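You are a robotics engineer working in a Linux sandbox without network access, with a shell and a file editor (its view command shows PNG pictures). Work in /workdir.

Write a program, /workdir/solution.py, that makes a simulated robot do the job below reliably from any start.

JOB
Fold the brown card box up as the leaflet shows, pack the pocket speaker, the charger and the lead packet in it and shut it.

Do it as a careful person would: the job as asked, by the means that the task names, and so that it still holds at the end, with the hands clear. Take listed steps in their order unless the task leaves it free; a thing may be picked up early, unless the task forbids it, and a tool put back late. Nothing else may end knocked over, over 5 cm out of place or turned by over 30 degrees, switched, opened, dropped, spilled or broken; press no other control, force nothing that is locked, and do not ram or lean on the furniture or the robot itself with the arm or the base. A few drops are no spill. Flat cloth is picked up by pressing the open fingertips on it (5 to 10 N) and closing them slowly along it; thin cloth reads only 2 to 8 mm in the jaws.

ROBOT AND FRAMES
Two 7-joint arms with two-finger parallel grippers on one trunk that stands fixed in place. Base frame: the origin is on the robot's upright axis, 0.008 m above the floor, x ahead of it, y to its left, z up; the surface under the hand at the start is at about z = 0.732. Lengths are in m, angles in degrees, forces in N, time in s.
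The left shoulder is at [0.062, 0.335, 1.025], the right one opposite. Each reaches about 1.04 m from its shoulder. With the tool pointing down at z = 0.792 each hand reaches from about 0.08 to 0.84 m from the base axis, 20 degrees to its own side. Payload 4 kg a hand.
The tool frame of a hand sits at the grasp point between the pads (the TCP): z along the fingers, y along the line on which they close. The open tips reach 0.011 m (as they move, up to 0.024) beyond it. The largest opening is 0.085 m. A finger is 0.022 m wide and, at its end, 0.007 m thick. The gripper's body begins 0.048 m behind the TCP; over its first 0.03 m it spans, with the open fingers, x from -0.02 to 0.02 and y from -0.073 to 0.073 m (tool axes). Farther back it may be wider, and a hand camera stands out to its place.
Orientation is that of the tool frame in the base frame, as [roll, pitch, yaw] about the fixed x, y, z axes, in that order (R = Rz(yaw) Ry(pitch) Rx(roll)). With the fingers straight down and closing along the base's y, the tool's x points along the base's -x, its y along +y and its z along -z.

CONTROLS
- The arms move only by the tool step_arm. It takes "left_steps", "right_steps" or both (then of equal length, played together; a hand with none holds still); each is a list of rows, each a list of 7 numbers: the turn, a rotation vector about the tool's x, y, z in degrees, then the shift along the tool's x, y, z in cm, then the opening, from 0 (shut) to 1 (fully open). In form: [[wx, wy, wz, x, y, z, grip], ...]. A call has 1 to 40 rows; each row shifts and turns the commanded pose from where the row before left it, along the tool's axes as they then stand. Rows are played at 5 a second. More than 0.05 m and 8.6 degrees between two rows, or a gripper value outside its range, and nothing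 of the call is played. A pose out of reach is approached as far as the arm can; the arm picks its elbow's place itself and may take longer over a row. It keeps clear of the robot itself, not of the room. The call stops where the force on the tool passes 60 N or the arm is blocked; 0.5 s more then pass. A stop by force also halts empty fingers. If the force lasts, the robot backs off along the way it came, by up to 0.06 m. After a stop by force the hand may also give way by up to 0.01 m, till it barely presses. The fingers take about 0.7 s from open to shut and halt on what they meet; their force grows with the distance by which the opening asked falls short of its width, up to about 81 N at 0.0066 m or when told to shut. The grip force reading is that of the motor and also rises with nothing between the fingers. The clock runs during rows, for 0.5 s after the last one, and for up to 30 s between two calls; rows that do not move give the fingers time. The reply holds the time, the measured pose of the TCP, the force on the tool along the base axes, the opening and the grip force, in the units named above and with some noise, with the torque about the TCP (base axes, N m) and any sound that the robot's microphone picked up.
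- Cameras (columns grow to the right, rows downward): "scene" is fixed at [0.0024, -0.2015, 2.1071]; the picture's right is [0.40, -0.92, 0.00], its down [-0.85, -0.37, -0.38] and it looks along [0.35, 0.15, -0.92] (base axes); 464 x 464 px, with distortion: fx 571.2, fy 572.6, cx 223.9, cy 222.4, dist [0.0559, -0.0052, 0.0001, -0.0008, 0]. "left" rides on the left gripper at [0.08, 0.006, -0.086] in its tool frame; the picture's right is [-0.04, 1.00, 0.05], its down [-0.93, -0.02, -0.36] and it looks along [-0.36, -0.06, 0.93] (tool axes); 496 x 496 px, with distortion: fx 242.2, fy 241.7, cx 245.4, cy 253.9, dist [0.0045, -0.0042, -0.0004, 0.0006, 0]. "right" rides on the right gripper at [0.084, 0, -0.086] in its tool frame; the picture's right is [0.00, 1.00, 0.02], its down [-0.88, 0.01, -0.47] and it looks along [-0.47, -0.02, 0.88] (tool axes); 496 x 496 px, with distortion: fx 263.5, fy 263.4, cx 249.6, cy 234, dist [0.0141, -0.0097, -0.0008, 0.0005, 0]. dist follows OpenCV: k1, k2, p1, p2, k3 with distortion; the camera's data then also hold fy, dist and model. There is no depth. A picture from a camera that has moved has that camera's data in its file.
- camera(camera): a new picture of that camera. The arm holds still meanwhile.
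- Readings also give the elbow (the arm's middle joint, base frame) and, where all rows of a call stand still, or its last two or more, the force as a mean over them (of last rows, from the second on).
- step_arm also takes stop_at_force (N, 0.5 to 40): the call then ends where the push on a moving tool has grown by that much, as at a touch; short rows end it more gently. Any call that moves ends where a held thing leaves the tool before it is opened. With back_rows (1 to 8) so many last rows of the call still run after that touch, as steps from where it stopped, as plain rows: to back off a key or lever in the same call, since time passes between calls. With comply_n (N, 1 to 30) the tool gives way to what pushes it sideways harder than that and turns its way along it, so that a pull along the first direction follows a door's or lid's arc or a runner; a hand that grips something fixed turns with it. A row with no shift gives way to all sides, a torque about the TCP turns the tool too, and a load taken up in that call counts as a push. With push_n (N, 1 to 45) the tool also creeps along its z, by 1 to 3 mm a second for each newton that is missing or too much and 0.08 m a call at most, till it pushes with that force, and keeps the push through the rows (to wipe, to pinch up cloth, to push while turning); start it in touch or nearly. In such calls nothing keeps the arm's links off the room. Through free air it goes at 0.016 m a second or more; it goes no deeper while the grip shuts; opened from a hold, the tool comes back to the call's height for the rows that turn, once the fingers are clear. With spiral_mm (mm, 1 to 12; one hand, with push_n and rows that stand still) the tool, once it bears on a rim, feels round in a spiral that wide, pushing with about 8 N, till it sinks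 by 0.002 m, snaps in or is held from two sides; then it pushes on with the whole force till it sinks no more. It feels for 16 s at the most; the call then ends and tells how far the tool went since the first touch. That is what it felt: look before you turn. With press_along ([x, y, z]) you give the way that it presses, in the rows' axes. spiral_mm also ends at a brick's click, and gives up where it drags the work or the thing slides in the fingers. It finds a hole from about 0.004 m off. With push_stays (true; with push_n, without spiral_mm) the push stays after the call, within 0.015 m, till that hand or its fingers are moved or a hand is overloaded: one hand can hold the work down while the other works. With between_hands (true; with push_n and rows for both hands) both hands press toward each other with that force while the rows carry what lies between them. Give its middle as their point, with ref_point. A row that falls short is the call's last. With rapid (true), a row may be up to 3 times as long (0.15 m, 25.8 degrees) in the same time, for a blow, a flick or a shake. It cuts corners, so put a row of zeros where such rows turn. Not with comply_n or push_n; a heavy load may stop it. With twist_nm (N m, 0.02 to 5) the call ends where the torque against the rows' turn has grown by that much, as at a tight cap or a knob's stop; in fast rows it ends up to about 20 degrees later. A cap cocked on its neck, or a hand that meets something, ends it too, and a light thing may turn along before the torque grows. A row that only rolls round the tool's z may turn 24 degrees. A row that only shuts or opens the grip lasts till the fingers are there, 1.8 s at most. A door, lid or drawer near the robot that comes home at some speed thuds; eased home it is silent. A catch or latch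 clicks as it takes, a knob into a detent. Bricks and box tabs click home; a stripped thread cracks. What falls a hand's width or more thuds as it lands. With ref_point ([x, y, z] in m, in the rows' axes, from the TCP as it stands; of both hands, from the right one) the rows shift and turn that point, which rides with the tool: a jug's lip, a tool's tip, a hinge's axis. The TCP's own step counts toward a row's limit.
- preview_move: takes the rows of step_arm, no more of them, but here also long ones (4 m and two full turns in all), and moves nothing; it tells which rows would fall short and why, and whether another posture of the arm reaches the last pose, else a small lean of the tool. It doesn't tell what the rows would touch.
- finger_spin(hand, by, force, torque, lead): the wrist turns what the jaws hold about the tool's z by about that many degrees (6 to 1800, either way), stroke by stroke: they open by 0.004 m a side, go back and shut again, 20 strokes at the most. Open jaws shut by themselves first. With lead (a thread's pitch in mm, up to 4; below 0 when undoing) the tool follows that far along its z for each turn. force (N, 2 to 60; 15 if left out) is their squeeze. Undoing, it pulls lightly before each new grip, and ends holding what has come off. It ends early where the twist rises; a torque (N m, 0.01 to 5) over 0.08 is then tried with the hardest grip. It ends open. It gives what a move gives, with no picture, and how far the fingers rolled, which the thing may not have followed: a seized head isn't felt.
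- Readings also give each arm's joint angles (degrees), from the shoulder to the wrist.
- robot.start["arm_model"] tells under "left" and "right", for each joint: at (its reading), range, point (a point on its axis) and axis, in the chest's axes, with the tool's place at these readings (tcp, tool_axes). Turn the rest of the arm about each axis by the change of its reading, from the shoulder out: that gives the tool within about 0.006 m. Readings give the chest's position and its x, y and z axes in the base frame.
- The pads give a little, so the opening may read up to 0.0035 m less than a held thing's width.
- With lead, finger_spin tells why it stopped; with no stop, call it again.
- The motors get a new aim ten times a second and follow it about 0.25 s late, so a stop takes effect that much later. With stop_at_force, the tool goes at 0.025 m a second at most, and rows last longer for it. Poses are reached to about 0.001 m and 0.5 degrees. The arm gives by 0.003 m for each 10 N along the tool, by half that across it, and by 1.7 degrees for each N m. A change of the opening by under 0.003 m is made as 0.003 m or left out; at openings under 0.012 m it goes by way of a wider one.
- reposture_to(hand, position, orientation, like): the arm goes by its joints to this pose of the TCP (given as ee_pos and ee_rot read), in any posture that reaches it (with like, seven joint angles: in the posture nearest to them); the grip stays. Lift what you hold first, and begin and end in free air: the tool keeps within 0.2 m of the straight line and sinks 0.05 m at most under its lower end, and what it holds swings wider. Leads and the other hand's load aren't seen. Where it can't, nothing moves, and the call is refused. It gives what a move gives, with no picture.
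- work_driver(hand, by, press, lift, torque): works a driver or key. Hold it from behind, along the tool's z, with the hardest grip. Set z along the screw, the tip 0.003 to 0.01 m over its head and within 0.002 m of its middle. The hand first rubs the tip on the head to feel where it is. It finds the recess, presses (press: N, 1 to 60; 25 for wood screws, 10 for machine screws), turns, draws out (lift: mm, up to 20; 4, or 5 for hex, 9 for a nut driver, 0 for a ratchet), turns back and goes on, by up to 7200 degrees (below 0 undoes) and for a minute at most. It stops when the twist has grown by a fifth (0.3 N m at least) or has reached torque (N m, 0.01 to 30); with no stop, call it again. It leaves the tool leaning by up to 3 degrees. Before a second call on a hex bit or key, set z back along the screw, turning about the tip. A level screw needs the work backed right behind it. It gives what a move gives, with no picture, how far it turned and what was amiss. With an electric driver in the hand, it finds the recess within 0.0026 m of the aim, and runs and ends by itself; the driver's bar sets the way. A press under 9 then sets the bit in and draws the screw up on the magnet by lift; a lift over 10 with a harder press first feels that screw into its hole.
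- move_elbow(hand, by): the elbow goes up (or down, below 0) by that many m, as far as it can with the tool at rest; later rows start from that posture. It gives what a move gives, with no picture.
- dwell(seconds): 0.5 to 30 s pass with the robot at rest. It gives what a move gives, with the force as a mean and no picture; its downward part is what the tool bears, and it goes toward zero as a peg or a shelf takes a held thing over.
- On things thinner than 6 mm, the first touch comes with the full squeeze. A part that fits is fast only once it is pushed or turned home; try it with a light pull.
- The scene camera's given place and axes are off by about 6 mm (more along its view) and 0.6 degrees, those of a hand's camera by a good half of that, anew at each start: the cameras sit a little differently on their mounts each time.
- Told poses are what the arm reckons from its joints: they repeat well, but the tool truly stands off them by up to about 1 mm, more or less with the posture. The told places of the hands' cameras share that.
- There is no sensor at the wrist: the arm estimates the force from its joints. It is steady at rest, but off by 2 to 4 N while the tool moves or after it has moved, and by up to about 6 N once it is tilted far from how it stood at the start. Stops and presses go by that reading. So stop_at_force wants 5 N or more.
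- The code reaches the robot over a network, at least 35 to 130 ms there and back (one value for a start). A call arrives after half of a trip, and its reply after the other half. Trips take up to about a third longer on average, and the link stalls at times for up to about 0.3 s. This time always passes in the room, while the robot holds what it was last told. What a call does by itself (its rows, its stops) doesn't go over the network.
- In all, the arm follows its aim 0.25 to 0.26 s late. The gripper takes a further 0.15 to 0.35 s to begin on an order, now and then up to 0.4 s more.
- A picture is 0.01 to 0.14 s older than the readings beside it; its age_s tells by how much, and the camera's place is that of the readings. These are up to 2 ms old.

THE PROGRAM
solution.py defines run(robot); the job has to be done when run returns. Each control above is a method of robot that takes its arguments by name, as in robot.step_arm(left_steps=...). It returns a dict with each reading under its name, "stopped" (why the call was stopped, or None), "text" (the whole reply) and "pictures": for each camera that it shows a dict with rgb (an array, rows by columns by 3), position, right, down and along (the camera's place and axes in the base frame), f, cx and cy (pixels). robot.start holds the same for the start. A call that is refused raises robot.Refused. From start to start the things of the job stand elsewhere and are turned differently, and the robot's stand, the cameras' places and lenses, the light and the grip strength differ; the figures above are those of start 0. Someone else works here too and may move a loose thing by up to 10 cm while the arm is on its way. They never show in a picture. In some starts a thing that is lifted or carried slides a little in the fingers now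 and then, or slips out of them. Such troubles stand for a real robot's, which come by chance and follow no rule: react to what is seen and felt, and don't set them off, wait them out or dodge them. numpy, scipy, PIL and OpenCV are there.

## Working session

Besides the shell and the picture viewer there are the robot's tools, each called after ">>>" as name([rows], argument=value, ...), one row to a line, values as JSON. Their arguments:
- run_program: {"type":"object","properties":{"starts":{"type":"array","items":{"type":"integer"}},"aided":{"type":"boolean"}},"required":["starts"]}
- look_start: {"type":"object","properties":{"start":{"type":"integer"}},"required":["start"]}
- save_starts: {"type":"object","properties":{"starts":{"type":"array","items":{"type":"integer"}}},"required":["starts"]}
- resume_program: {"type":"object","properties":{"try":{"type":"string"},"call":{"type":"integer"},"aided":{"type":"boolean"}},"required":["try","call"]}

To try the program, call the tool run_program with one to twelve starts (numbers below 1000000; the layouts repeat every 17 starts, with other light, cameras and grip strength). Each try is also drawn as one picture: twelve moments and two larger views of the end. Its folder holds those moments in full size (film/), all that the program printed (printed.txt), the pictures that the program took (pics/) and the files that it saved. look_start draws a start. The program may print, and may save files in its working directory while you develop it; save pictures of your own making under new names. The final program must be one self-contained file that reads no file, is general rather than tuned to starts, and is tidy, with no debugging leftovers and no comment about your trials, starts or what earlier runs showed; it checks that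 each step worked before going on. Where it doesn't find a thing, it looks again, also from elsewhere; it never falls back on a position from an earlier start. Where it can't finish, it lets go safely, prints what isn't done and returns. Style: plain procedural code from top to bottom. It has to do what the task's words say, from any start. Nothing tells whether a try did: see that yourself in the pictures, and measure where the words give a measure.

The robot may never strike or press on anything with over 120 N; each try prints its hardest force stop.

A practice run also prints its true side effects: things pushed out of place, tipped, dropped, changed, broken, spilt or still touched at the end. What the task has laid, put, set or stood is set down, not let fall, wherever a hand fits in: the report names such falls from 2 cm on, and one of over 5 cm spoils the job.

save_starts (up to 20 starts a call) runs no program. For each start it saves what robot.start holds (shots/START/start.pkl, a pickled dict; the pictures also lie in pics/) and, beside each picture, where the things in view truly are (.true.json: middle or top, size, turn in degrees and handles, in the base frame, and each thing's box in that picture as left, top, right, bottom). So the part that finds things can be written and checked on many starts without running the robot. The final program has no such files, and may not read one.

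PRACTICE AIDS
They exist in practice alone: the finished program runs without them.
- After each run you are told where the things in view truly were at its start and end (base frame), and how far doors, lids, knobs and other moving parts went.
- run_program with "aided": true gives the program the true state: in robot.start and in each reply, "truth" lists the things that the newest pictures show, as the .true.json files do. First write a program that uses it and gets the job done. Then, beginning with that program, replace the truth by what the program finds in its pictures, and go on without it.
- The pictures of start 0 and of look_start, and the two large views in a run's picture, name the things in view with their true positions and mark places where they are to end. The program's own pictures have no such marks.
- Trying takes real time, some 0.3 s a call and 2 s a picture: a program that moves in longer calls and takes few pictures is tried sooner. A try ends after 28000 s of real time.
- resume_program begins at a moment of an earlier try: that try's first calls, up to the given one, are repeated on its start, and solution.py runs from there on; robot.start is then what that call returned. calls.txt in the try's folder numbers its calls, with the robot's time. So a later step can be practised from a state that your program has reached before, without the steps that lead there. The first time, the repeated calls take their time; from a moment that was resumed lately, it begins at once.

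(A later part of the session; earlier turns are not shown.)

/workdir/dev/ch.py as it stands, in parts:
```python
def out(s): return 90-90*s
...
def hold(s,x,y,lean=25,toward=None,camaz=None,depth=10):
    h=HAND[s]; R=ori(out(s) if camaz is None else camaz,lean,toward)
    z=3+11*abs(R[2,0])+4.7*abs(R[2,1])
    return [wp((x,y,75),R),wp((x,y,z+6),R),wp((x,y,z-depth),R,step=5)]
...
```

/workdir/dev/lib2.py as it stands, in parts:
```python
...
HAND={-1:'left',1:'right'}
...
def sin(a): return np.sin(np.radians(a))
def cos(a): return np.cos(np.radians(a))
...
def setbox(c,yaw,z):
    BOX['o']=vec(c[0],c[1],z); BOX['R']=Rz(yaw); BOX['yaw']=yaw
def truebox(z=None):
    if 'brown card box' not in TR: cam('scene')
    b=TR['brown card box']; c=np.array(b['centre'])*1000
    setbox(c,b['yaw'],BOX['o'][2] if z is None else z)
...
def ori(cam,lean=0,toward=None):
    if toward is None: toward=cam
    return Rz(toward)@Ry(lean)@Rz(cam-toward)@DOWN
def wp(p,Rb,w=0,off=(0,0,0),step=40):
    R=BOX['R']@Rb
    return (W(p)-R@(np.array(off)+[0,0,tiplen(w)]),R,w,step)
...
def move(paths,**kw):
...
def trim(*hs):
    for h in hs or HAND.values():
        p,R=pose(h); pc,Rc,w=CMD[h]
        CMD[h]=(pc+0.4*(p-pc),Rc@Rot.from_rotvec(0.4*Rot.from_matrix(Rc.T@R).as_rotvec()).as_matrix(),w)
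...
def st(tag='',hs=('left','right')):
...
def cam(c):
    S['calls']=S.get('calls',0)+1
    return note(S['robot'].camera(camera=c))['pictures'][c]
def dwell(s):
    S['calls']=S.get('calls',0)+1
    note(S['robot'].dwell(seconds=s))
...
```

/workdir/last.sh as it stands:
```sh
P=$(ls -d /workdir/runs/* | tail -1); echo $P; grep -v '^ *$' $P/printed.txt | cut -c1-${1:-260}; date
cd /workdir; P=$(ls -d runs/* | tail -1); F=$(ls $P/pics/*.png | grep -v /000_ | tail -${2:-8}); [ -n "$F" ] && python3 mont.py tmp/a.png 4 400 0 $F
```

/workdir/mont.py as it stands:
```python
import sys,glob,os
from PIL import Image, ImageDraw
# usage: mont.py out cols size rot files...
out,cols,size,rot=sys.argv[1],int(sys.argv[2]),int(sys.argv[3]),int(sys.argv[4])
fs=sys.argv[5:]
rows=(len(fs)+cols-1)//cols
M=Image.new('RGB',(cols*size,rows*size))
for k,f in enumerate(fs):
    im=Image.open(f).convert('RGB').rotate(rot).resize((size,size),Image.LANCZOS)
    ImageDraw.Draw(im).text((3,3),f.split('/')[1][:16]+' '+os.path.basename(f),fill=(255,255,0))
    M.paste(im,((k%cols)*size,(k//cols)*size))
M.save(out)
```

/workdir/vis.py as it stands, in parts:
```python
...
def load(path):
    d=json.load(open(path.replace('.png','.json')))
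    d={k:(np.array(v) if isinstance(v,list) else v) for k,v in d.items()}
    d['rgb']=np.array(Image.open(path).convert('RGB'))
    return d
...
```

View /workdir/tmp/a.png

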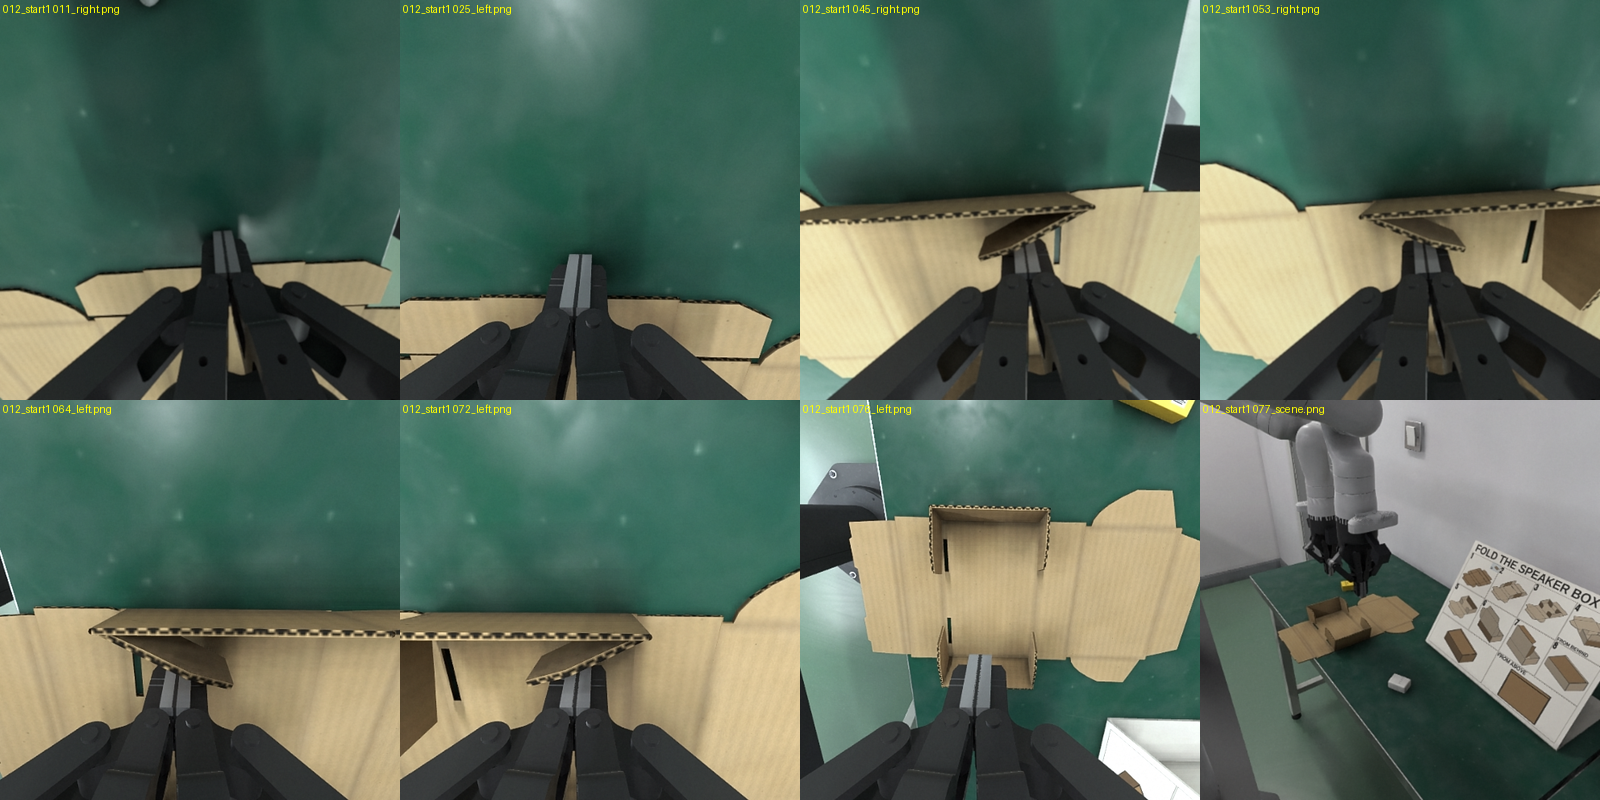

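```bash
cd /workdir; ls runs/012_start1 runs/012_start1/pics; tail -12 runs/012_start1/calls.txt; grep -v '^ *$' runs/012_start1/printed.txt | tail -12 | cut -c1-300; python3 - <<'E'
import json,glob
f=sorted(glob.glob('shots/1/pics/*.true.json'))
print(f)
d=json.load(open(f[-1]))
print(type(d))
for t in (d if isinstance(d,list) else d.get('things',d)): print(t)
E
ls tmp
```

```text
runs/012_start1:
calls.txt
film
film.png
pics
printed.txt
solution.py

runs/012_start1/pics:
000_left.json
000_left.png
000_right.json
000_right.png
000_scene.json
000_scene.png
009_scene.json
009_scene.png
011_right.json
011_right.png
025_left.json
025_left.png
045_right.json
045_right.png
053_right.json
053_right.png
064_left.json
064_left.png
072_left.json
072_left.png
076_left.json
076_left.png
077_scene.json
077_scene.png
47 111.3 s camera
48 113.6 s step_arm
49 115.8 s step_arm
50 118.5 s step_arm
51 120.0 s step_arm
52 126.6 s dwell
53 126.6 s camera
54 128.8 s step_arm
55 130.0 s step_arm
56 131.9 s step_arm
57 132.0 s camera
58 132.1 s camera
 40   95.7 done       R[50.7 60.1 74.7] e[-0.6 0.2 0.3] F[-2.4 0.4 0.4] w0.0/59 | RS73 LS79 RFE90 LFE-1 RBE91 LBE-1 box[0.0 0.0 1.3] -88.0 t0
 43  101.0 beside     L[-112.5 -91.3 15.9] e[0.6 0.1 0.1] F[-0.8 -3.2 4.0] w0.0/62 | RS73 LS79 RFE90 LFE-1 RBE91 box[0.0 0.0 1.3] -88.0 t0
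 44  103.1 ear        L[-49.1 -67.0 16.4] e[0.7 0.3 -0.4] F[0.4 -5.7 0.5] w0.0/62 | RS73 LS92 RFE90 LFE90 RBE91 LBE-1 box[0.0 0.0 1.3] -88.0 t0
 45  104.7 ear        L[-59.6 -22.8 16.6] e[0.1 -0.2 -0.6] F[0.6 -3.7 0.2] w0.0/62 | RS73 LS76 RFE90 LFE154 RBE91 LBE-1 box[0.0 0.0 1.3] -88.0 t0
 46  111.2 held       L[-59.6 -23.2 16.5] e[-0.0 0.2 -0.5] F[0.4 -3.7 0.2] w0.0/62 | RS73 LS76 RFE90 LFE153 RBE91 LBE-1 box[0.0 0.0 1.3] -88.0 t0
 48  113.6 done       L[-46.3 -59.1 75.6] e[0.3 -0.1 -0.6] F[-4.3 -1.6 -1.7] w0.0/62 | RS73 LS74 RFE90 LFE90 RBE91 LBE-1 box[-1.0 0.0 1.3] -88.0 t0
 49  115.8 beside     L[-112.4 87.9 15.5] e[0.4 -0.7 0.5] F[-2.0 -0.8 2.5] w0.0/62 | RS73 LS74 RFE90 LFE90 RBE91 box[-1.0 0.0 1.3] -88.0 t0
 50  118.5 ear        L[-52.7 67.4 16.4] e[0.3 -0.7 -0.4] F[-0.7 -0.9 1.8] w0.0/62 | RS73 LS90 RFE90 LFE90 RBE91 LBE90 box[-1.0 0.0 1.3] -88.0 t0
 51  120.0 ear        L[-62.0 27.1 15.6] e[0.9 -0.2 0.4] F[0.3 -0.9 0.6] w0.0/62 | RS73 LS75 RFE90 LFE90 RBE91 LBE154 box[-1.0 0.0 1.3] -88.0 t0
 52  126.6 held       L[-62.2 27.0 15.2] e[1.0 -0.2 0.8] F[0.1 -0.9 0.9] w0.0/62 | RS73 LS75 RFE90 LFE90 RBE91 LBE154 box[-1.0 0.0 1.3] -87.0 t0
 54  128.8 done       L[-50.6 60.9 74.7] e[0.7 -0.6 0.3] F[-1.8 -2.1 -1.0] w0.0/62 | RS73 LS74 RFE90 LFE90 RBE91 LBE91 box[-1.0 0.0 1.3] -87.0 t0
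 58  131.9            L[-20.1 0.6 169.6] e[0.1 -0.6 0.4] F[-2.1 -0.9 -0.8] w0.0/62 R[250.6 -49.6 249.7] e[-0.7 -0.3 0.3] F[-1.4 1.0 1.2] w0.0/59 | RS73 LS74 RFE90 LFE90 RBE91 LBE91 box[0.0 0.0 1.3] -87.0 t0
['shots/1/pics/000_left.true.json', 'shots/1/pics/000_right.true.json', 'shots/1/pics/000_scene.true.json']
<class 'dict'>
{'name': 'brown card box', 'centre': [0.501, -0.023, 0.75], 'size': [0.173, 0.113, 0.003], 'yaw': -72.0, 'tilt': 0, 'foot_top_z': [0.749, 0.752], 'box': [134, 248, 217, 295]}
{'name': 'pocket speaker', 'centre': [0.687, 0.281, 0.759], 'size': [0.051, 0.051, 0.02], 'yaw': -144.0, 'tilt': 0, 'foot_top_z': [0.749, 0.769], 'box': [180, 194, 192, 207]}
{'name': 'brown card box inside', 'top': [0.503, -0.022, 0.752], 'size': [0.146, 0.076], 'yaw': -72.0}
{'name': 'charger', 'centre': [0.509, -0.279, 0.759], 'size': [0.034, 0.045, 0.021], 'yaw': -149.0, 'tilt': 0, 'foot_top_z': [0.749, 0.77], 'box': [219, 317, 244, 340]}
{'name': 'lead packet', 'centre': [0.613, 0.22, 0.759], 'size': [0.036, 0.064, 0.019], 'yaw': 75.0, 'tilt': 0, 'foot_top_z': [0.749, 0.768], 'box': [164, 208, 187, 222]}
{'name': 'brown card box right front ear', 'centre': [0.457, -0.152, 0.75], 'handles': [[0.434, -0.155, 0.75]], 'moves': 'turns', 'axis': [-0.31, 0.95, 0.0], 'pivot': [0.484, -0.144, 0.75], 'now': -0.0, 'shut_open': [90.0, 0.0], 'box': [165, 295, 197, 315]}
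{'name': 'brown card box right side', 'centre': [0.535, -0.127, 0.75], 'moves': 'turns', 'axis': [-0.95, -0.31, 0.0], 'pivot': [0.528, -0.105, 0.75], 'now': 0.0, 'shut_open': [90.0, 0.0], 'box': [184, 273, 230, 303]}
{'name': 'brown card box right back ear', 'centre': [0.609, -0.102, 0.75], 'handles': [[0.626, -0.093, 0.75]], 'moves': 'turns', 'axis': [0.31, -0.95, 0.0], 'pivot': [0.585, -0.111, 0.75], 'now': 0.0, 'shut_open': [90.0, 0.0], 'box': [217, 265, 240, 281]}
{'name': 'brown card box front wall', 'centre': [0.426, -0.047, 0.75], 'moves': 'turns', 'axis': [-0.31, 0.95, 0.0], 'pivot': [0.447, -0.04, 0.75], 'now': -0.0, 'shut_open': [90.0, 0.0], 'box': [119, 266, 183, 306]}
{'name': 'brown card box wall top', 'centre': [0.401, -0.055, 0.75], 'moves': 'turns', 'axis': [-0.31, 0.95, 0.0], 'pivot': [0.404, -0.054, 0.75], 'now': -0.0, 'shut_open': [90.0, 0.0], 'box': [118, 274, 167, 307]}
{'name': 'brown card box inner wall', 'centre': [0.377, -0.063, 0.75], 'handles': [[0.363, -0.068, 0.75]], 'moves': 'turns', 'axis': [-0.31, 0.95, 0.0], 'pivot': [0.398, -0.056, 0.75], 'now': -0.0, 'shut_open': [90.0, 0.0], 'box': [103, 276, 164, 317]}
{'name': 'brown card box back wall', 'centre': [0.576, 0.001, 0.75], 'moves': 'turns', 'axis': [0.31, -0.95, 0.0], 'pivot': [0.555, -0.006, 0.75], 'now': -0.0, 'shut_open': [90.0, 0.0], 'box': [169, 240, 229, 274]}
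{'name': 'brown card box right lid wing', 'centre': [0.679, -0.068, 0.75], 'handles': [[0.693, -0.077, 0.75]], 'moves': 'turns', 'axis': [-0.95, -0.31, 0.0], 'pivot': [0.672, -0.054, 0.75], 'now': 0.0, 'shut_open': [90.0, 0.0], 'box': [230, 248, 260, 265]}
{'name': 'leaflet', 'centre': [0.766, -0.371, 0.882], 'size': [0.42, 0.193, 0.265], 'yaw': -87.0, 'tilt': 0, 'foot_top_z': [0.749, 1.014], 'box': [261, 162, 467, 408]}
{'name': 'brown card box lid', 'centre': [0.647, 0.024, 0.75], 'moves': 'turns', 'axis': [0.31, -0.95, 0.0], 'pivot': [0.598, 0.008, 0.75], 'now': -0.0, 'shut_open': [90.0, 0.0], 'box': [183, 227, 253, 265]}
{'name': 'brown card box left back ear', 'centre': [0.542, 0.105, 0.75], 'handles': [[0.563, 0.102, 0.75]], 'moves': 'turns', 'axis': [0.31, -0.95, 0.0], 'pivot': [0.518, 0.098, 0.75], 'now': 0.0, 'shut_open': [90.0, 0.0], 'box': [158, 235, 181, 248]}
a.png
all_left_0.png
all_left_1.png
all_right_0.png
all_right_1.png
all_scene_0.png
all_scene_1.png
blank.png
leaf.png
```

View /workdir/tmp/leaf.png

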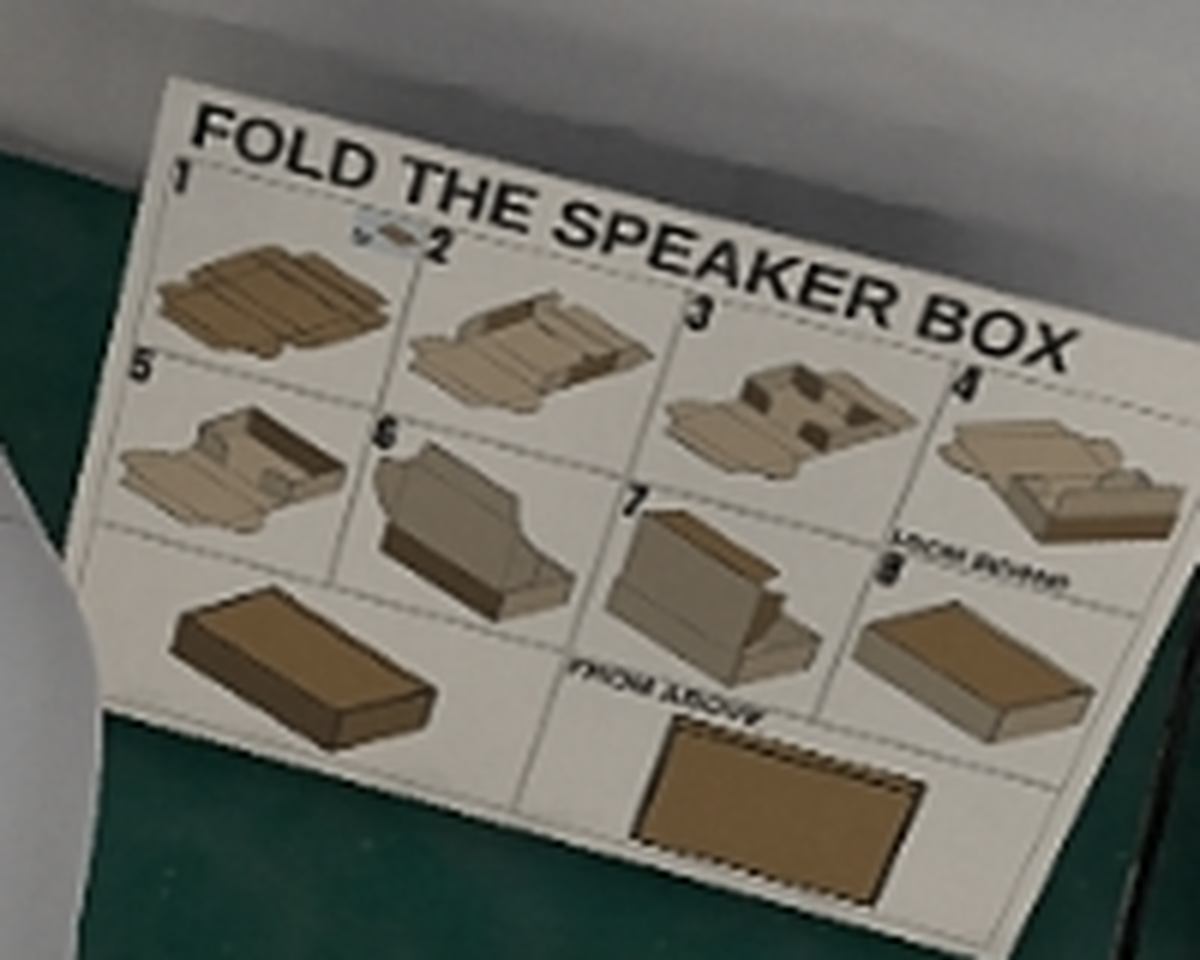

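View /workdir/tmp/blank.png

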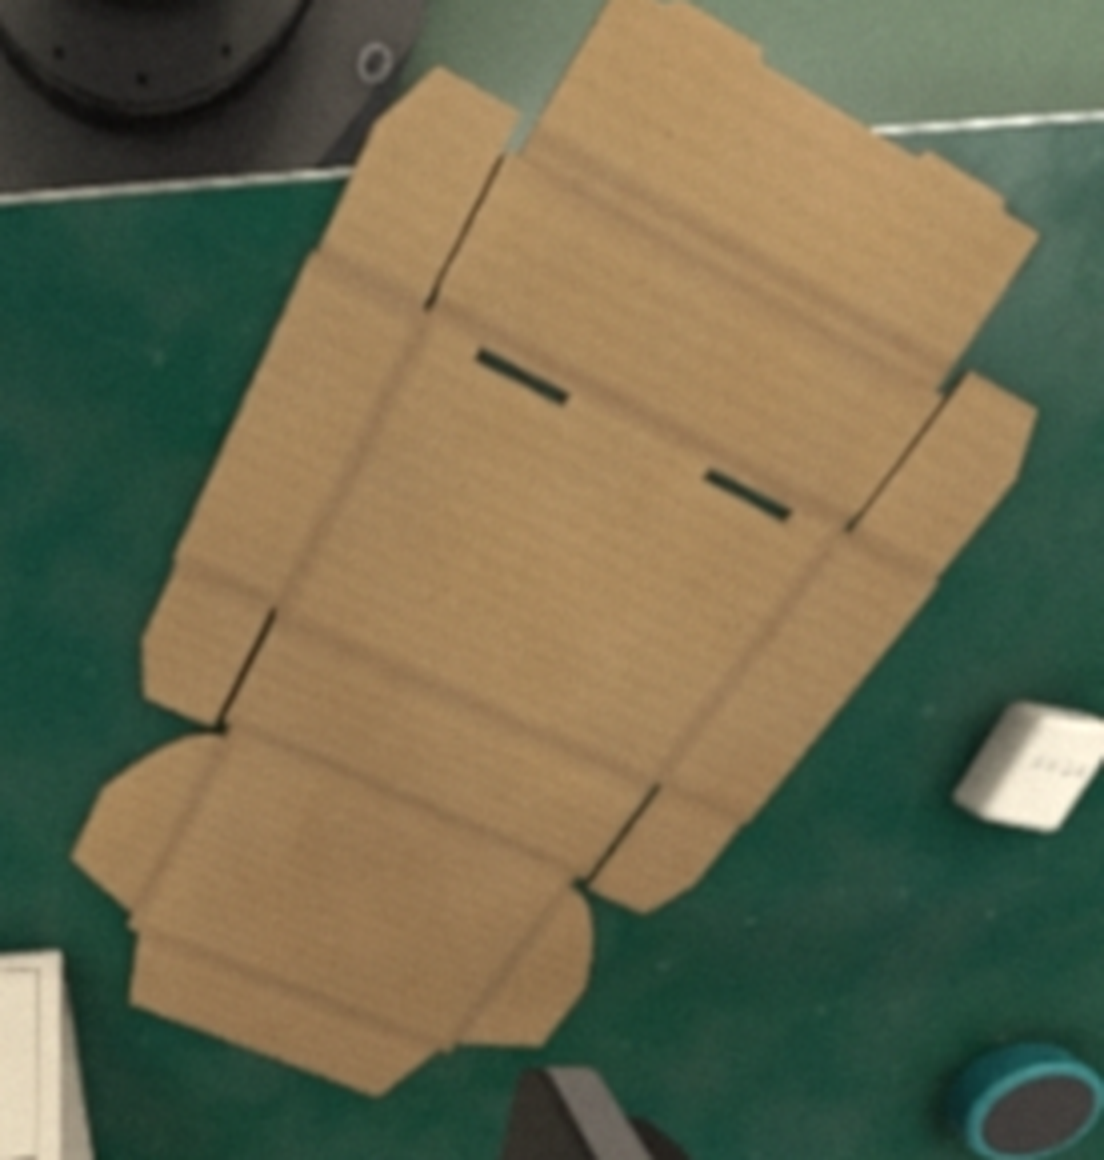

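```bash
cd /workdir; cat dev/lib2.py dev/ch.py > solution.py; cat >> solution.py <<'E'
def main():
    setbox((477,11),-87.5,748.7); cam('left'); truebox(); print(BOX)
    s=1; h=HAND[s]; o=HAND[-s]
    def outer(y,z,lean,w=85,step=40): return wp((0,y,z),ori(out(s),lean,-90),w,(0,s*w/2,0),step)
    def pol(a,r,lean,w=85,step=4): return outer(-56.6-r*cos(a),r*sin(a),lean,w,step)
    move({o:hold(-s,-s*50,10),h:[outer(-163,150,5),outer(-163,12,5),outer(-160,8,5)]}) if False else None
    move({o:hold(-s,-s*50,10)})
    move({h:[outer(-163,120,5),outer(-163,10,5)]}); trim(h)
    move({h:[outer(-158,0,5,step=5)]}); st('down'); cam(h)
    move({h:[pol(0,88,5)]}); st('in',[h])
    for A in ((2,4,6,8,10),(12,15,18,20),(23,26,30)):
        move({h:[pol(a,88-a*0.15,5) for a in A]}); st('lift',[h])
    cam(h)
    dwell(1)
    move({h:[outer(-160,42,5,step=8)]}); st('rel',[h])
    cam(h)
E
```

```text
(no output)
```

>>> resume_program(try="012_start1", call=58, aided=true)

```text
start 1: the program ran to its end; ended at 148 s after 13 calls; force stops 0; side effects: speaker box is still touched; picture: runs/013_start1/film.png
truly, at the start (base frame, m): brown card box middle [0.501, -0.023, 0.75], turned -72.0 degrees; pocket speaker middle [0.687, 0.281, 0.759], turned -144.0 degrees; brown card box inside top [0.503, -0.022, 0.752], turned -72.0 degrees; charger middle [0.509, -0.279, 0.759], turned -149.0 degrees; lead packet middle [0.613, 0.22, 0.759], turned 75.0 degrees; brown card box right front ear middle [0.457, -0.152, 0.75], turned to -0.0 degrees (shut 90.0, open 0.0); brown card box right side middle [0.535, -0.127, 0.75], turned to 0.0 degrees (shut 90.0, open 0.0); brown card box right back ear middle [0.609, -0.102, 0.75], turned to 0.0 degrees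 (shut 90.0, open 0.0); brown card box front wall middle [0.426, -0.047, 0.75], turned to -0.0 degrees (shut 90.0, open 0.0); brown card box wall top middle [0.401, -0.055, 0.75], turned to -0.0 degrees (shut 90.0, open 0.0); brown card box inner wall middle [0.377, -0.063, 0.75], turned to -0.0 degrees (shut 90.0, open 0.0); brown card box back wall middle [0.576, 0.001, 0.75], turned to -0.0 degrees (shut 90.0, open 0.0); brown card box right lid wing middle [0.679, -0.068, 0.75], turned to 0.0 degrees (shut 90.0, open 0.0); leaflet middle [0.766, -0.371, 0.882], turned -87.0 degrees; brown card box lid middle [0.647, 0.024, 0.75], turned to -0.0 degrees (shut 90.0, open 0.0); brown card box left back ear middle [0.542, 0.105, 0.75], turned to 0.0 degrees (shut 90.0, open 0.0)
truly, at the end (base frame, m): brown card box middle [0.481, 0.011, 0.75], turned -87.0 degrees; pocket speaker middle [0.687, 0.281, 0.759], turned -144.0 degrees; brown card box inside top [0.483, 0.011, 0.752], turned -87.0 degrees; charger middle [0.509, -0.279, 0.759], turned -149.0 degrees; lead packet middle [0.613, 0.22, 0.759], turned 75.0 degrees; brown card box left side middle [0.476, 0.104, 0.772], turned to 73.6 degrees (shut 90.0, open 0.0); brown card box left back ear middle [0.53, 0.082, 0.779], turned to 90.6 degrees (shut 90.0, open 0.0); brown card box inner wall middle [0.351, 0.004, 0.751], turned to -0.3 degrees (shut 90.0, open 0.0); brown card box wall top middle [0.376, 0.005, 0.751], turned to -0.3 degrees (shut 90.0, open 0.0); brown card box left front ear middle [0.424, 0.074, 0.78], turned to 90.1 degrees (shut 90.0, open 0.0); brown card box front wall middle [0.402, 0.007, 0.751], turned to 0.6 degrees (shut 90.0, open 0.0); brown card box back wall middle [0.56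, 0.015, 0.75], turned to 0.0 degrees (shut 90.0, open 0.0); brown card box right front ear middle [0.431, -0.057, 0.78], turned to 89.9 degrees (shut 90.0, open 0.0); brown card box right back ear middle [0.537, -0.055, 0.779], turned to 90.8 degrees (shut 90.0, open 0.0); brown card box right side middle [0.486, -0.082, 0.772], turned to 73.3 degrees (shut 90.0, open 0.0); brown card box left lid wing middle [0.631, 0.117, 0.75], turned to 0.0 degrees (shut 90.0, open 0.0)
truly, parts that move: brown card box right front ear turns from 90 (shut) to 0 (open) degrees: -0 at the start, -1.4 to 154.1 on the way, 89.9 at the end; brown card box right side turns from 90 (shut) to 0 (open) degrees: 0 at the start, 0 to 135 on the way, 73.3 at the end; brown card box right back ear turns from 90 (shut) to 0 (open) degrees: 0 at the start, -1.4 to 154.7 on the way, 90.8 at the end; brown card box front wall turns from 90 (shut) to 0 (open) degrees: -0 at the start, -0 to 13.1 on the way, 0.6 at the end; brown card box wall top turns from 90 (shut) to 0 (open) degrees: -0 at the start, -0.3 to 14.1 on the way, -0.3 at the end; brown card box inner wall turns from 90 (shut) to 0 (open) degrees: -0 at the start, -0.6 to 12.8 on the way, -0.3 at the end; brown card box back wall turns from 90 (shut) to 0 (open) degrees: -0 at the start, -0 to -0 on the way, 0 at the end; brown card box right lid wing turns from 90 (shut) to 0 (open) degrees: 0 at the start, 0 to 0 on the way, 0 at the end
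```

```bash
cd /workdir; bash last.sh
```

```text
/workdir/runs/013_start1
{'o': array([477. ,  11. , 748.7]), 'R': array([[ 0.05233596,  0.99862953,  0.        ],
       [-0.99862953,  0.05233596, -0.        ],
       [-0.        ,  0.        ,  1.        ]]), 'yaw': -87.0}
  4  138.6 down       L[-49.8 10.2 7.6] e[-0.3 -0.2 -10.0] F[-1.1 -5.9 20.9] w0.0/68 R[0.5 -116.2 2.9] e[-0.5 0.5 0.7] F[-1.3 -1.6 2.1] w84.8/0 | RS73 LS74 RFE90 LFE90 RBE91 LBE91 box[0.0 0.0 1.3] -88.0 t0
  6  140.1 in         R[1.1 -106.6 2.5] e[-1.1 4.2 1.2] F[0.5 -5.5 3.0] w85.1/3 | RS73 LS74 RFE90 LFE90 RBE91 LBE91 IW-1 box[0.1 1.0 1.3] -87.0 t0
  7  141.6 lift       R[1.6 -104.3 17.0] e[-1.5 4.7 1.8] F[1.5 -6.2 1.1] w85.1/3 | RS73 LS74 RFE90 LFE90 RBE91 LBE91 FW5 WT4 IW3 box[0.2 3.0 1.3] -87.0 t0
  8  143.4 lift       R[1.9 -99.8 31.1] e[-1.8 5.6 1.7] F[1.3 -4.8 -0.2] w85.1/3 | RS73 LS74 RFE90 LFE90 RBE91 LBE91 FW10 WT8 IW8 box[0.2 3.0 1.3] -87.0 t0
  9  145.1 lift       R[1.9 -92.7 44.4] e[-1.8 6.0 1.4] F[2.7 -8.1 0.1] w85.8/3 | RS73 LS74 RFE90 LFE90 RBE91 LBE91 FW13 WT14 IW13 box[0.2 4.0 1.3] -87.0 t0
 12  148.1 rel        R[0.8 -118.3 45.5] e[-0.9 0.7 0.1] F[1.0 -2.0 1.0] w84.8/0 | RS73 LS74 RFE90 LFE90 RBE91 LBE91 FW1 box[0.2 4.0 1.3] -87.0 t0
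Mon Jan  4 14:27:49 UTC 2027
```

View /workdir/tmp/a.png

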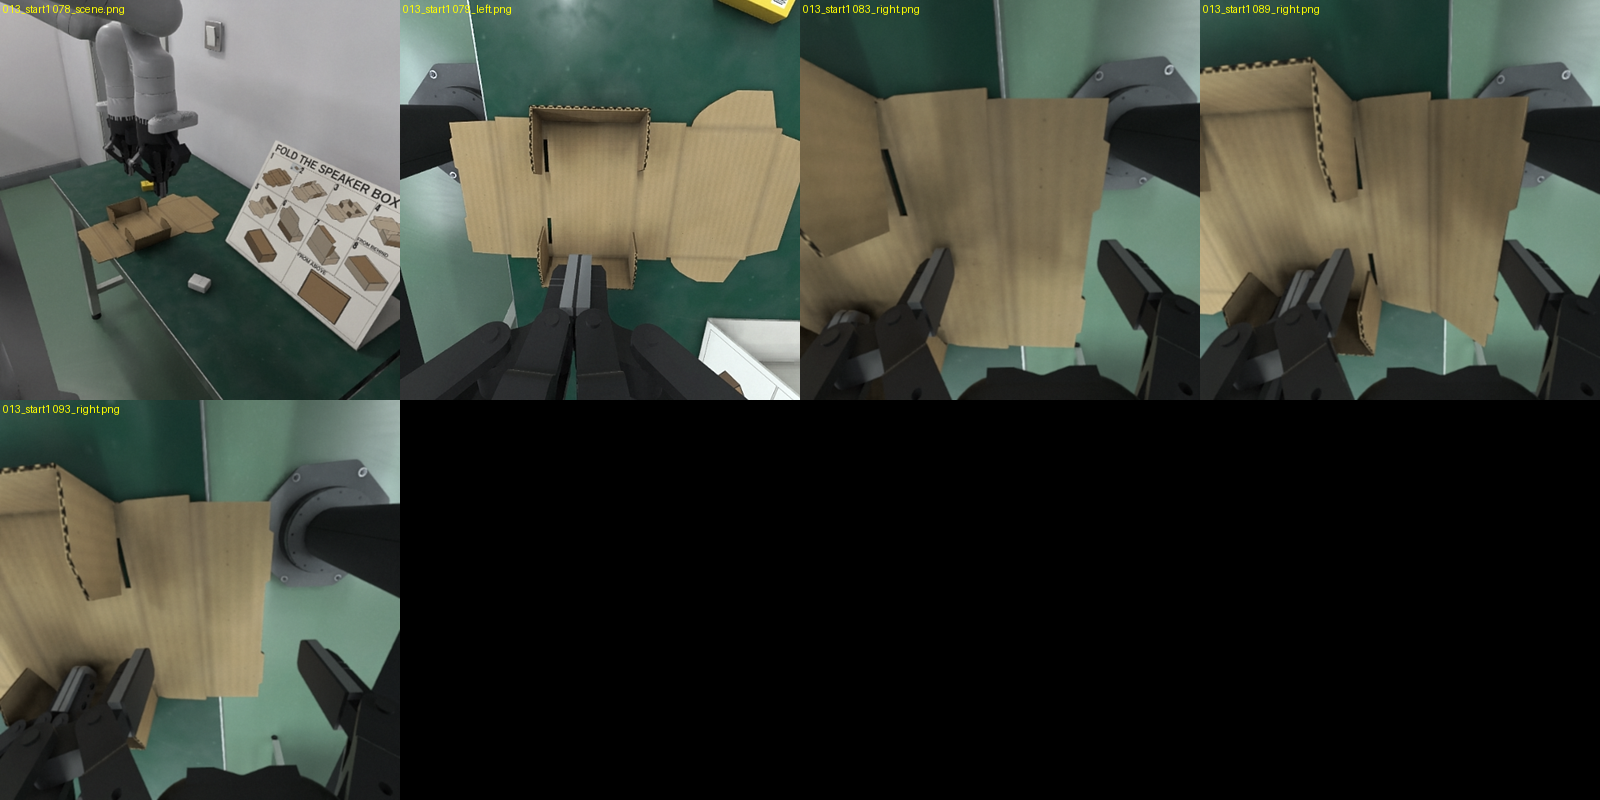

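```bash
cd /workdir; cat dev/lib2.py dev/ch.py > solution.py; cat >> solution.py <<'E'
def main():
    setbox((477,11),-87.5,748.7); cam('left'); truebox()
    s=1; h=HAND[s]; o=HAND[-s]
    def outer(y,z,lean=5,w=85,step=40): return wp((0,y,z),ori(out(s),lean,-90),w,(0,s*w/2,0),step)
    def inner(y,z,lean=0,w=45,step=40): return wp((0,y,z),ori(out(s),lean,-90),w,(0,-s*w/2,0),step)
    move({o:hold(-s,-s*50,10,depth=14)})
    move({h:[outer(-163,120),outer(-163,10)]}); trim(h)
    move({h:[outer(-158,0,step=5)]}); st('down')
    move({h:[outer(-145,0,step=5)]}); st('in')
    move({h:[outer(y,z,step=6) for y,z in ((-142,15),(-137,29),(-129,42))]}); st('lift')
    move({h:[outer(y,z,step=6) for y,z in ((-120,50),(-111,54))]}); st('lift',[h])
    move({h:[outer(y,z,step=8) for y,z in ((-103,25),)]}); st('slide',[h])
    cam(h)
    move({h:[outer(y,z,step=8) for y,z in ((-90,30),)]}); st('doze',[h])
    move({h:[outer(y,z,step=8) for y,z in ((-75,38),(-56,41))]}); st('doze',[h])
    dwell(3); cam(h)
    move({h:[outer(-80,45,step=15),outer(-125,60,step=25),outer(-135,100),inner(-145,100),inner(-145,58)]}); st('again',[h])
    for P in (((-100,64),(-70,74)),((-50,73),(-35,66)),((-25,56),(-20,47)),((-22,35),),((-27,24),)):
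        move({h:[inner(y,z,step=8) for y,z in P]}); st('roll',[h])
    cam(h)
    move({h:[inner(-40,14,w=20,step=3)]}); st('pinch',[h])
    cam(h)
    move({h:[inner(-47,10,w=12,step=2)]}); st('pinch',[h])
    move({h:[inner(-49,10,w=8.5,step=2)]}); st('pinch',[h])
    dwell(1);st('pinch',[h]); cam(h)
    move({h:[inner(-33,15,w=40,step=2)]}); st('open',[h])
    move({h:[inner(-33,80,w=40)]}); st('open',[h])
    cam(h)
E
```

```text
(no output)
```

>>> resume_program(try="012_start1", call=58, aided=true)

```text
start 1: the program ran to its end; ended at 170 s after 29 calls; force stops 0; side effects: speaker box is still touched; picture: runs/014_start1/film.png
truly, at the start (base frame, m): brown card box middle [0.501, -0.023, 0.75], turned -72.0 degrees; pocket speaker middle [0.687, 0.281, 0.759], turned -144.0 degrees; brown card box inside top [0.503, -0.022, 0.752], turned -72.0 degrees; charger middle [0.509, -0.279, 0.759], turned -149.0 degrees; lead packet middle [0.613, 0.22, 0.759], turned 75.0 degrees; brown card box right front ear middle [0.457, -0.152, 0.75], turned to -0.0 degrees (shut 90.0, open 0.0); brown card box right side middle [0.535, -0.127, 0.75], turned to 0.0 degrees (shut 90.0, open 0.0); brown card box right back ear middle [0.609, -0.102, 0.75], turned to 0.0 degrees (shut 90.0, open 0.0); brown card box front wall middle [0.426, -0.047, 0.75], turned to -0.0 degrees (shut 90.0, open 0.0); brown card box wall top middle [0.401, -0.055, 0.75], turned to -0.0 degrees (shut 90.0, open 0.0); brown card box inner wall middle [0.377, -0.063, 0.75], turned to -0.0 degrees (shut 90.0, open 0.0); brown card box back wall middle [0.576, 0.001, 0.75], turned to -0.0 degrees (shut 90.0, open 0.0); brown card box right lid wing middle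 [0.679, -0.068, 0.75], turned to 0.0 degrees (shut 90.0, open 0.0); leaflet middle [0.766, -0.371, 0.882], turned -87.0 degrees; brown card box lid middle [0.647, 0.024, 0.75], turned to -0.0 degrees (shut 90.0, open 0.0); brown card box left back ear middle [0.542, 0.105, 0.75], turned to 0.0 degrees (shut 90.0, open 0.0)
truly, at the end (base frame, m): brown card box middle [0.481, 0.01, 0.75], turned -87.0 degrees; pocket speaker middle [0.687, 0.281, 0.759], turned -144.0 degrees; brown card box inside top [0.483, 0.01, 0.752], turned -87.0 degrees; charger middle [0.509, -0.279, 0.759], turned -149.0 degrees; lead packet middle [0.613, 0.22, 0.759], turned 75.0 degrees; brown card box left side middle [0.476, 0.102, 0.772], turned to 76.5 degrees (shut 90.0, open 0.0); brown card box left back ear middle [0.53, 0.08, 0.778], turned to 90.6 degrees (shut 90.0, open 0.0); brown card box left front ear middle [0.425, 0.072, 0.779], turned to 90.1 degrees (shut 90.0, open 0.0); brown card box inner wall middle [0.374, 0.005, 0.793], turned to 0.3 degrees (shut 90.0, open 0.0); brown card box wall top middle [0.381, 0.005, 0.768], turned to 56.3 degrees (shut 90.0, open 0.0); brown card box front wall middle [0.403, 0.006, 0.758], turned to 18.8 degrees (shut 90.0, open 0.0); brown card box back wall middle [0.56, 0.014, 0.75], turned to 0.0 degrees (shut 90.0, open 0.0); brown card box right front ear middle [0.431, -0.056, 0.779], turned to 90.0 degrees (shut 90.0, open 0.0); brown card box right side middle [0.485, -0.082, 0.772], turned to 76.2 degrees (shut 90.0, open 0.0); brown card box right back ear middle [0.537, -0.054, 0.778], turned to 90.8 degrees (shut 90.0, open 0.0); brown card box left lid wing middle [0.632, 0.116, 0.75], turned to 0.0 degrees (shut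 90.0, open 0.0)
truly, parts that move: brown card box right front ear turns from 90 (shut) to 0 (open) degrees: -0 at the start, -0 to 123.9 on the way, 90 at the end; brown card box right side turns from 90 (shut) to 0 (open) degrees: 0 at the start, 0 to 76.4 on the way, 76.2 at the end; brown card box right back ear turns from 90 (shut) to 0 (open) degrees: 0 at the start, 0 to 90.8 on the way, 90.8 at the end; brown card box front wall turns from 90 (shut) to 0 (open) degrees: -0 at the start, -0 to 46 on the way, 18.8 at the end; brown card box wall top turns from 90 (shut) to 0 (open) degrees: -0 at the start, -0.2 to 109.6 on the way, 56.3 at the end; brown card box inner wall turns from 90 (shut) to 0 (open) degrees: -0 at the start, -0.4 to 14.5 on the way, 0.3 at the end; brown card box back wall turns from 90 (shut) to 0 (open) degrees: -0 at the start, -0 to -0 on the way, 0 at the end; brown card box right lid wing turns from 90 (shut) to 0 (open) degrees: 0 at the start, 0 to 0 on the way, 0 at the end
```

```bash
cd /workdir; bash last.sh 260 6
```

```text
/workdir/runs/014_start1
  4  138.5 down       L[-49.9 10.3 7.6] e[-0.1 -0.3 -14.0] F[-4.3 -9.3 31.2] w0.0/68 R[0.1 -116.6 4.1] e[-0.0 1.0 -0.4] F[-2.3 -0.7 1.4] w85.1/0 | RS73 LS74 RFE90 LFE90 RBE91 LBE91 box[0.0 0.0 1.3] -88.0 t0
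  5  139.7 in         L[-49.7 11.0 7.4] e[-0.3 -0.9 -13.8] F[-3.0 -8.6 30.7] w0.0/68 R[1.1 -106.8 2.9] e[-1.1 4.1 0.8] F[-0.6 -6.8 1.7] w85.1/2 | RS73 LS74 RFE90 LFE90 RBE91 LBE91 box[0.1 1.0 1.3] -87.0 t0
  6  142.1 lift       L[-49.6 12.4 7.6] e[-0.4 -2.2 -14.0] F[-2.7 -7.4 29.9] w0.0/67 R[1.9 -92.5 45.1] e[-1.8 5.7 0.6] F[4.6 -8.2 2.6] w85.1/3 | RS73 LS74 RFE90 LFE90 RBE91 LBE91 FW14 WT15 IW13 box[0.2 3.0 1.3] -87.0 t0
  7  143.6 lift       R[1.8 -71.6 57.3] e[-1.7 2.9 0.4] F[3.3 -2.3 3.5] w85.1/3 | RS73 LS74 RFE90 LFE90 RBE91 LBE91 FW9 WT50 IW14 box[0.2 3.0 1.3] -87.0 t0
  8  145.0 slide      R[-0.0 -61.7 29.0] e[0.1 1.0 -0.3] F[-0.1 -2.8 2.1] w85.1/2 | RS73 LS74 RFE90 LFE90 RBE91 LBE91 WT74 IW10 box[0.2 3.0 1.3] -87.0 t0
 10  146.0 doze       R[-0.1 -50.8 33.5] e[0.2 3.1 0.2] F[2.3 -5.3 3.4] w85.1/3 | RS73 LS74 RFE90 LFE90 RBE91 LBE91 FW6 WT90 IW9 box[0.2 3.0 1.3] -87.0 t0
 11  147.8 doze       R[0.2 -18.4 46.5] e[-0.1 4.6 -1.5] F[-0.1 -7.1 7.3] w85.8/3 | RS76 LS76 RFE122 LFE122 RBE91 LBE91 FW45 WT110 IW7 box[0.2 3.0 1.3] -87.0 t0
 14  153.9 again      R[0.5 -168.2 57.4] e[-0.4 0.9 0.6] F[-1.6 0.6 2.5] w45.1/0 | RS76 LS76 RFE90 LFE90 RBE91 LBE91 FW23 WT62 IW2 box[0.2 4.0 1.3] -87.0 t0
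 15  156.5 roll       R[0.1 -92.9 73.9] e[-0.0 0.4 0.1] F[-1.1 -1.9 2.1] w45.1/0 | RS76 LS76 RFE90 LFE90 RBE91 LBE91 FW22 WT62 IW1 box[1.2 3.9 1.3] -87.0 t0
 16  158.2 roll       R[-0.4 -57.3 66.1] e[0.4 -0.0 -0.1] F[0.4 -0.8 1.9] w45.1/0 | RS76 LS76 RFE90 LFE90 RBE91 LBE91 FW22 WT62 IW1 box[1.2 3.9 1.3] -87.0 t0
 17  159.6 roll       R[0.7 -42.8 46.6] e[-0.7 0.4 0.4] F[0.3 -0.3 1.8] w45.1/0 | RS76 LS76 RFE90 LFE90 RBE91 LBE91 FW22 WT62 IW1 box[1.2 3.9 1.3] -87.0 t0
 18  160.6 roll       R[-0.0 -45.0 35.2] e[0.1 0.7 -0.2] F[-0.6 -0.1 0.9] w45.1/0 | RS76 LS76 RFE90 LFE90 RBE91 LBE91 FW22 WT62 IW1 box[1.2 3.9 1.3] -87.0 t0
 19  161.5 roll       R[0.1 -50.4 23.6] e[-0.1 1.0 0.4] F[-1.6 -2.1 1.0] w45.1/0 | RS76 LS76 RFE90 LFE90 RBE91 LBE91 FW21 WT61 IW1 box[1.2 3.9 1.3] -87.0 t0
 21  162.7 pinch      R[-0.6 -51.0 13.6] e[0.7 1.1 0.4] F[-0.5 -1.3 1.8] w19.8/0 | RS76 LS76 RFE90 LFE90 RBE91 LBE91 FW19 WT61 IW1 box[1.2 3.9 1.3] -87.0 t0
 23  164.0 pinch      R[0.0 -53.8 9.6] e[-0.1 0.8 0.4] F[-0.7 -0.6 1.7] w11.5/0 | RS76 LS76 RFE90 LFE90 RBE91 LBE91 FW19 WT61 IW1 box[1.2 3.9 1.3] -87.0 t0
 24  165.2 pinch      R[-0.1 -54.4 10.3] e[0.0 1.1 -0.3] F[-0.8 -0.4 1.7] w8.3/0 | RS76 LS76 RFE90 LFE90 RBE91 LBE91 FW19 WT61 IW1 box[1.2 3.9 1.3] -87.0 t0
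 25  166.8 pinch      R[-0.1 -54.4 10.2] e[0.0 1.1 -0.2] F[-0.8 -0.4 1.8] w8.3/0 | RS76 LS76 RFE90 LFE90 RBE91 LBE91 FW19 WT61 IW1 box[1.2 3.9 1.3] -87.0 t0
 27  167.8 open       R[-0.3 -53.9 15.0] e[0.2 0.9 -0.0] F[-1.5 0.4 0.3] w40.3/0 | RS76 LS76 RFE90 LFE90 RBE91 LBE91 FW19 WT56 box[1.2 3.9 1.3] -87.0 t0
 28  169.5 open       R[-0.3 -54.2 79.4] e[0.2 1.2 0.6] F[-2.2 -2.0 1.3] w40.3/0 | RS76 LS76 RFE90 LFE90 RBE91 LBE91 FW19 WT56 box[1.2 3.9 1.3] -87.0 t0
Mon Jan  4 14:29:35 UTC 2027
```

View /workdir/tmp/a.png

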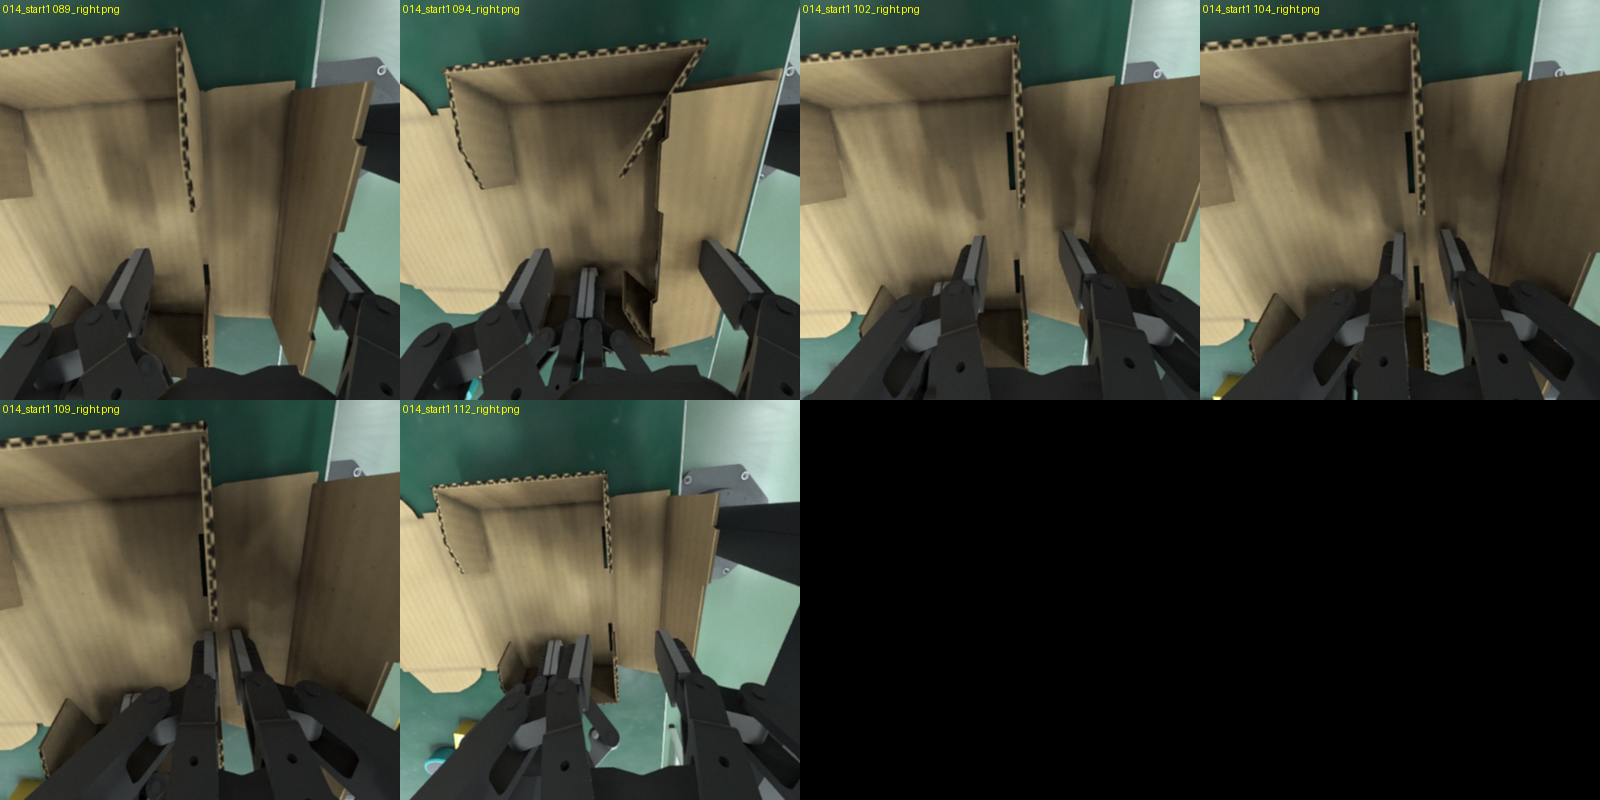

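```bash
cd /workdir; cat dev/lib2.py dev/ch.py > solution.py; cat >> solution.py <<'E'
def main():
    setbox((477,11),-87.5,748.7); cam('left'); truebox()
    s=1; h=HAND[s]; o=HAND[-s]
    def outer(y,z,lean=5,w=85,step=40): return wp((0,y,z),ori(out(s),lean,-90),w,(0,s*w/2,0),step)
    def inner(y,z,lean=0,w=45,step=40): return wp((0,y,z),ori(out(s),lean,-90),w,(0,-s*w/2,0),step)
    move({o:hold(-s,-s*50,10,depth=12)})
    move({h:[outer(-163,120),outer(-163,10)]}); trim(h)
    move({h:[outer(-158,0,step=5),outer(-145,0,step=5)]+[outer(y,z,step=6) for y,z in ((-142,15),(-137,29),(-129,42),(-120,50),(-110,54))]}); st('lift',[h])
    move({h:[outer(y,z,step=8) for y,z in ((-103,35),(-103,12),)]}); st('slide',[h])
    cam(h)
    for P in (((-99,19),(-94,29)),((-84,39),),((-72,44),),((-61,44),(-53,42))):
        move({h:[outer(y,z,step=8) for y,z in P]}); st('doze',[h])
    dwell(3); cam(h)
    move({h:[outer(-80,45,step=15),outer(-115,60,step=25),outer(-125,105),outer(-165,90,30,44),outer(-165,42,30,44)]}); st('again',[h])
    for y in (-110,-85,-70,-56):
        move({h:[outer(y,42,30,44,8)]}); st('roll',[h])
    cam(h)
    for P in ((-56,36,15,41),(-56,34,0,38),(-56,22,0,34)):
        move({h:[outer(*P,5)]}); st('roll',[h])
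    cam(h)
    for z,w in ((14,22),(10,14),(10,11),(10,8)):
        move({h:[outer(-56,z,0,w,2)]}); st('pinch',[h])
    dwell(1);st('pinch',[h]); cam(h)
    move({h:[outer(-70,12,0,40,step=2)]}); st('open',[h])
    move({h:[outer(-70,80,0,40)]}); st('open',[h])
    cam(h)
E
```

```text
(no output)
```

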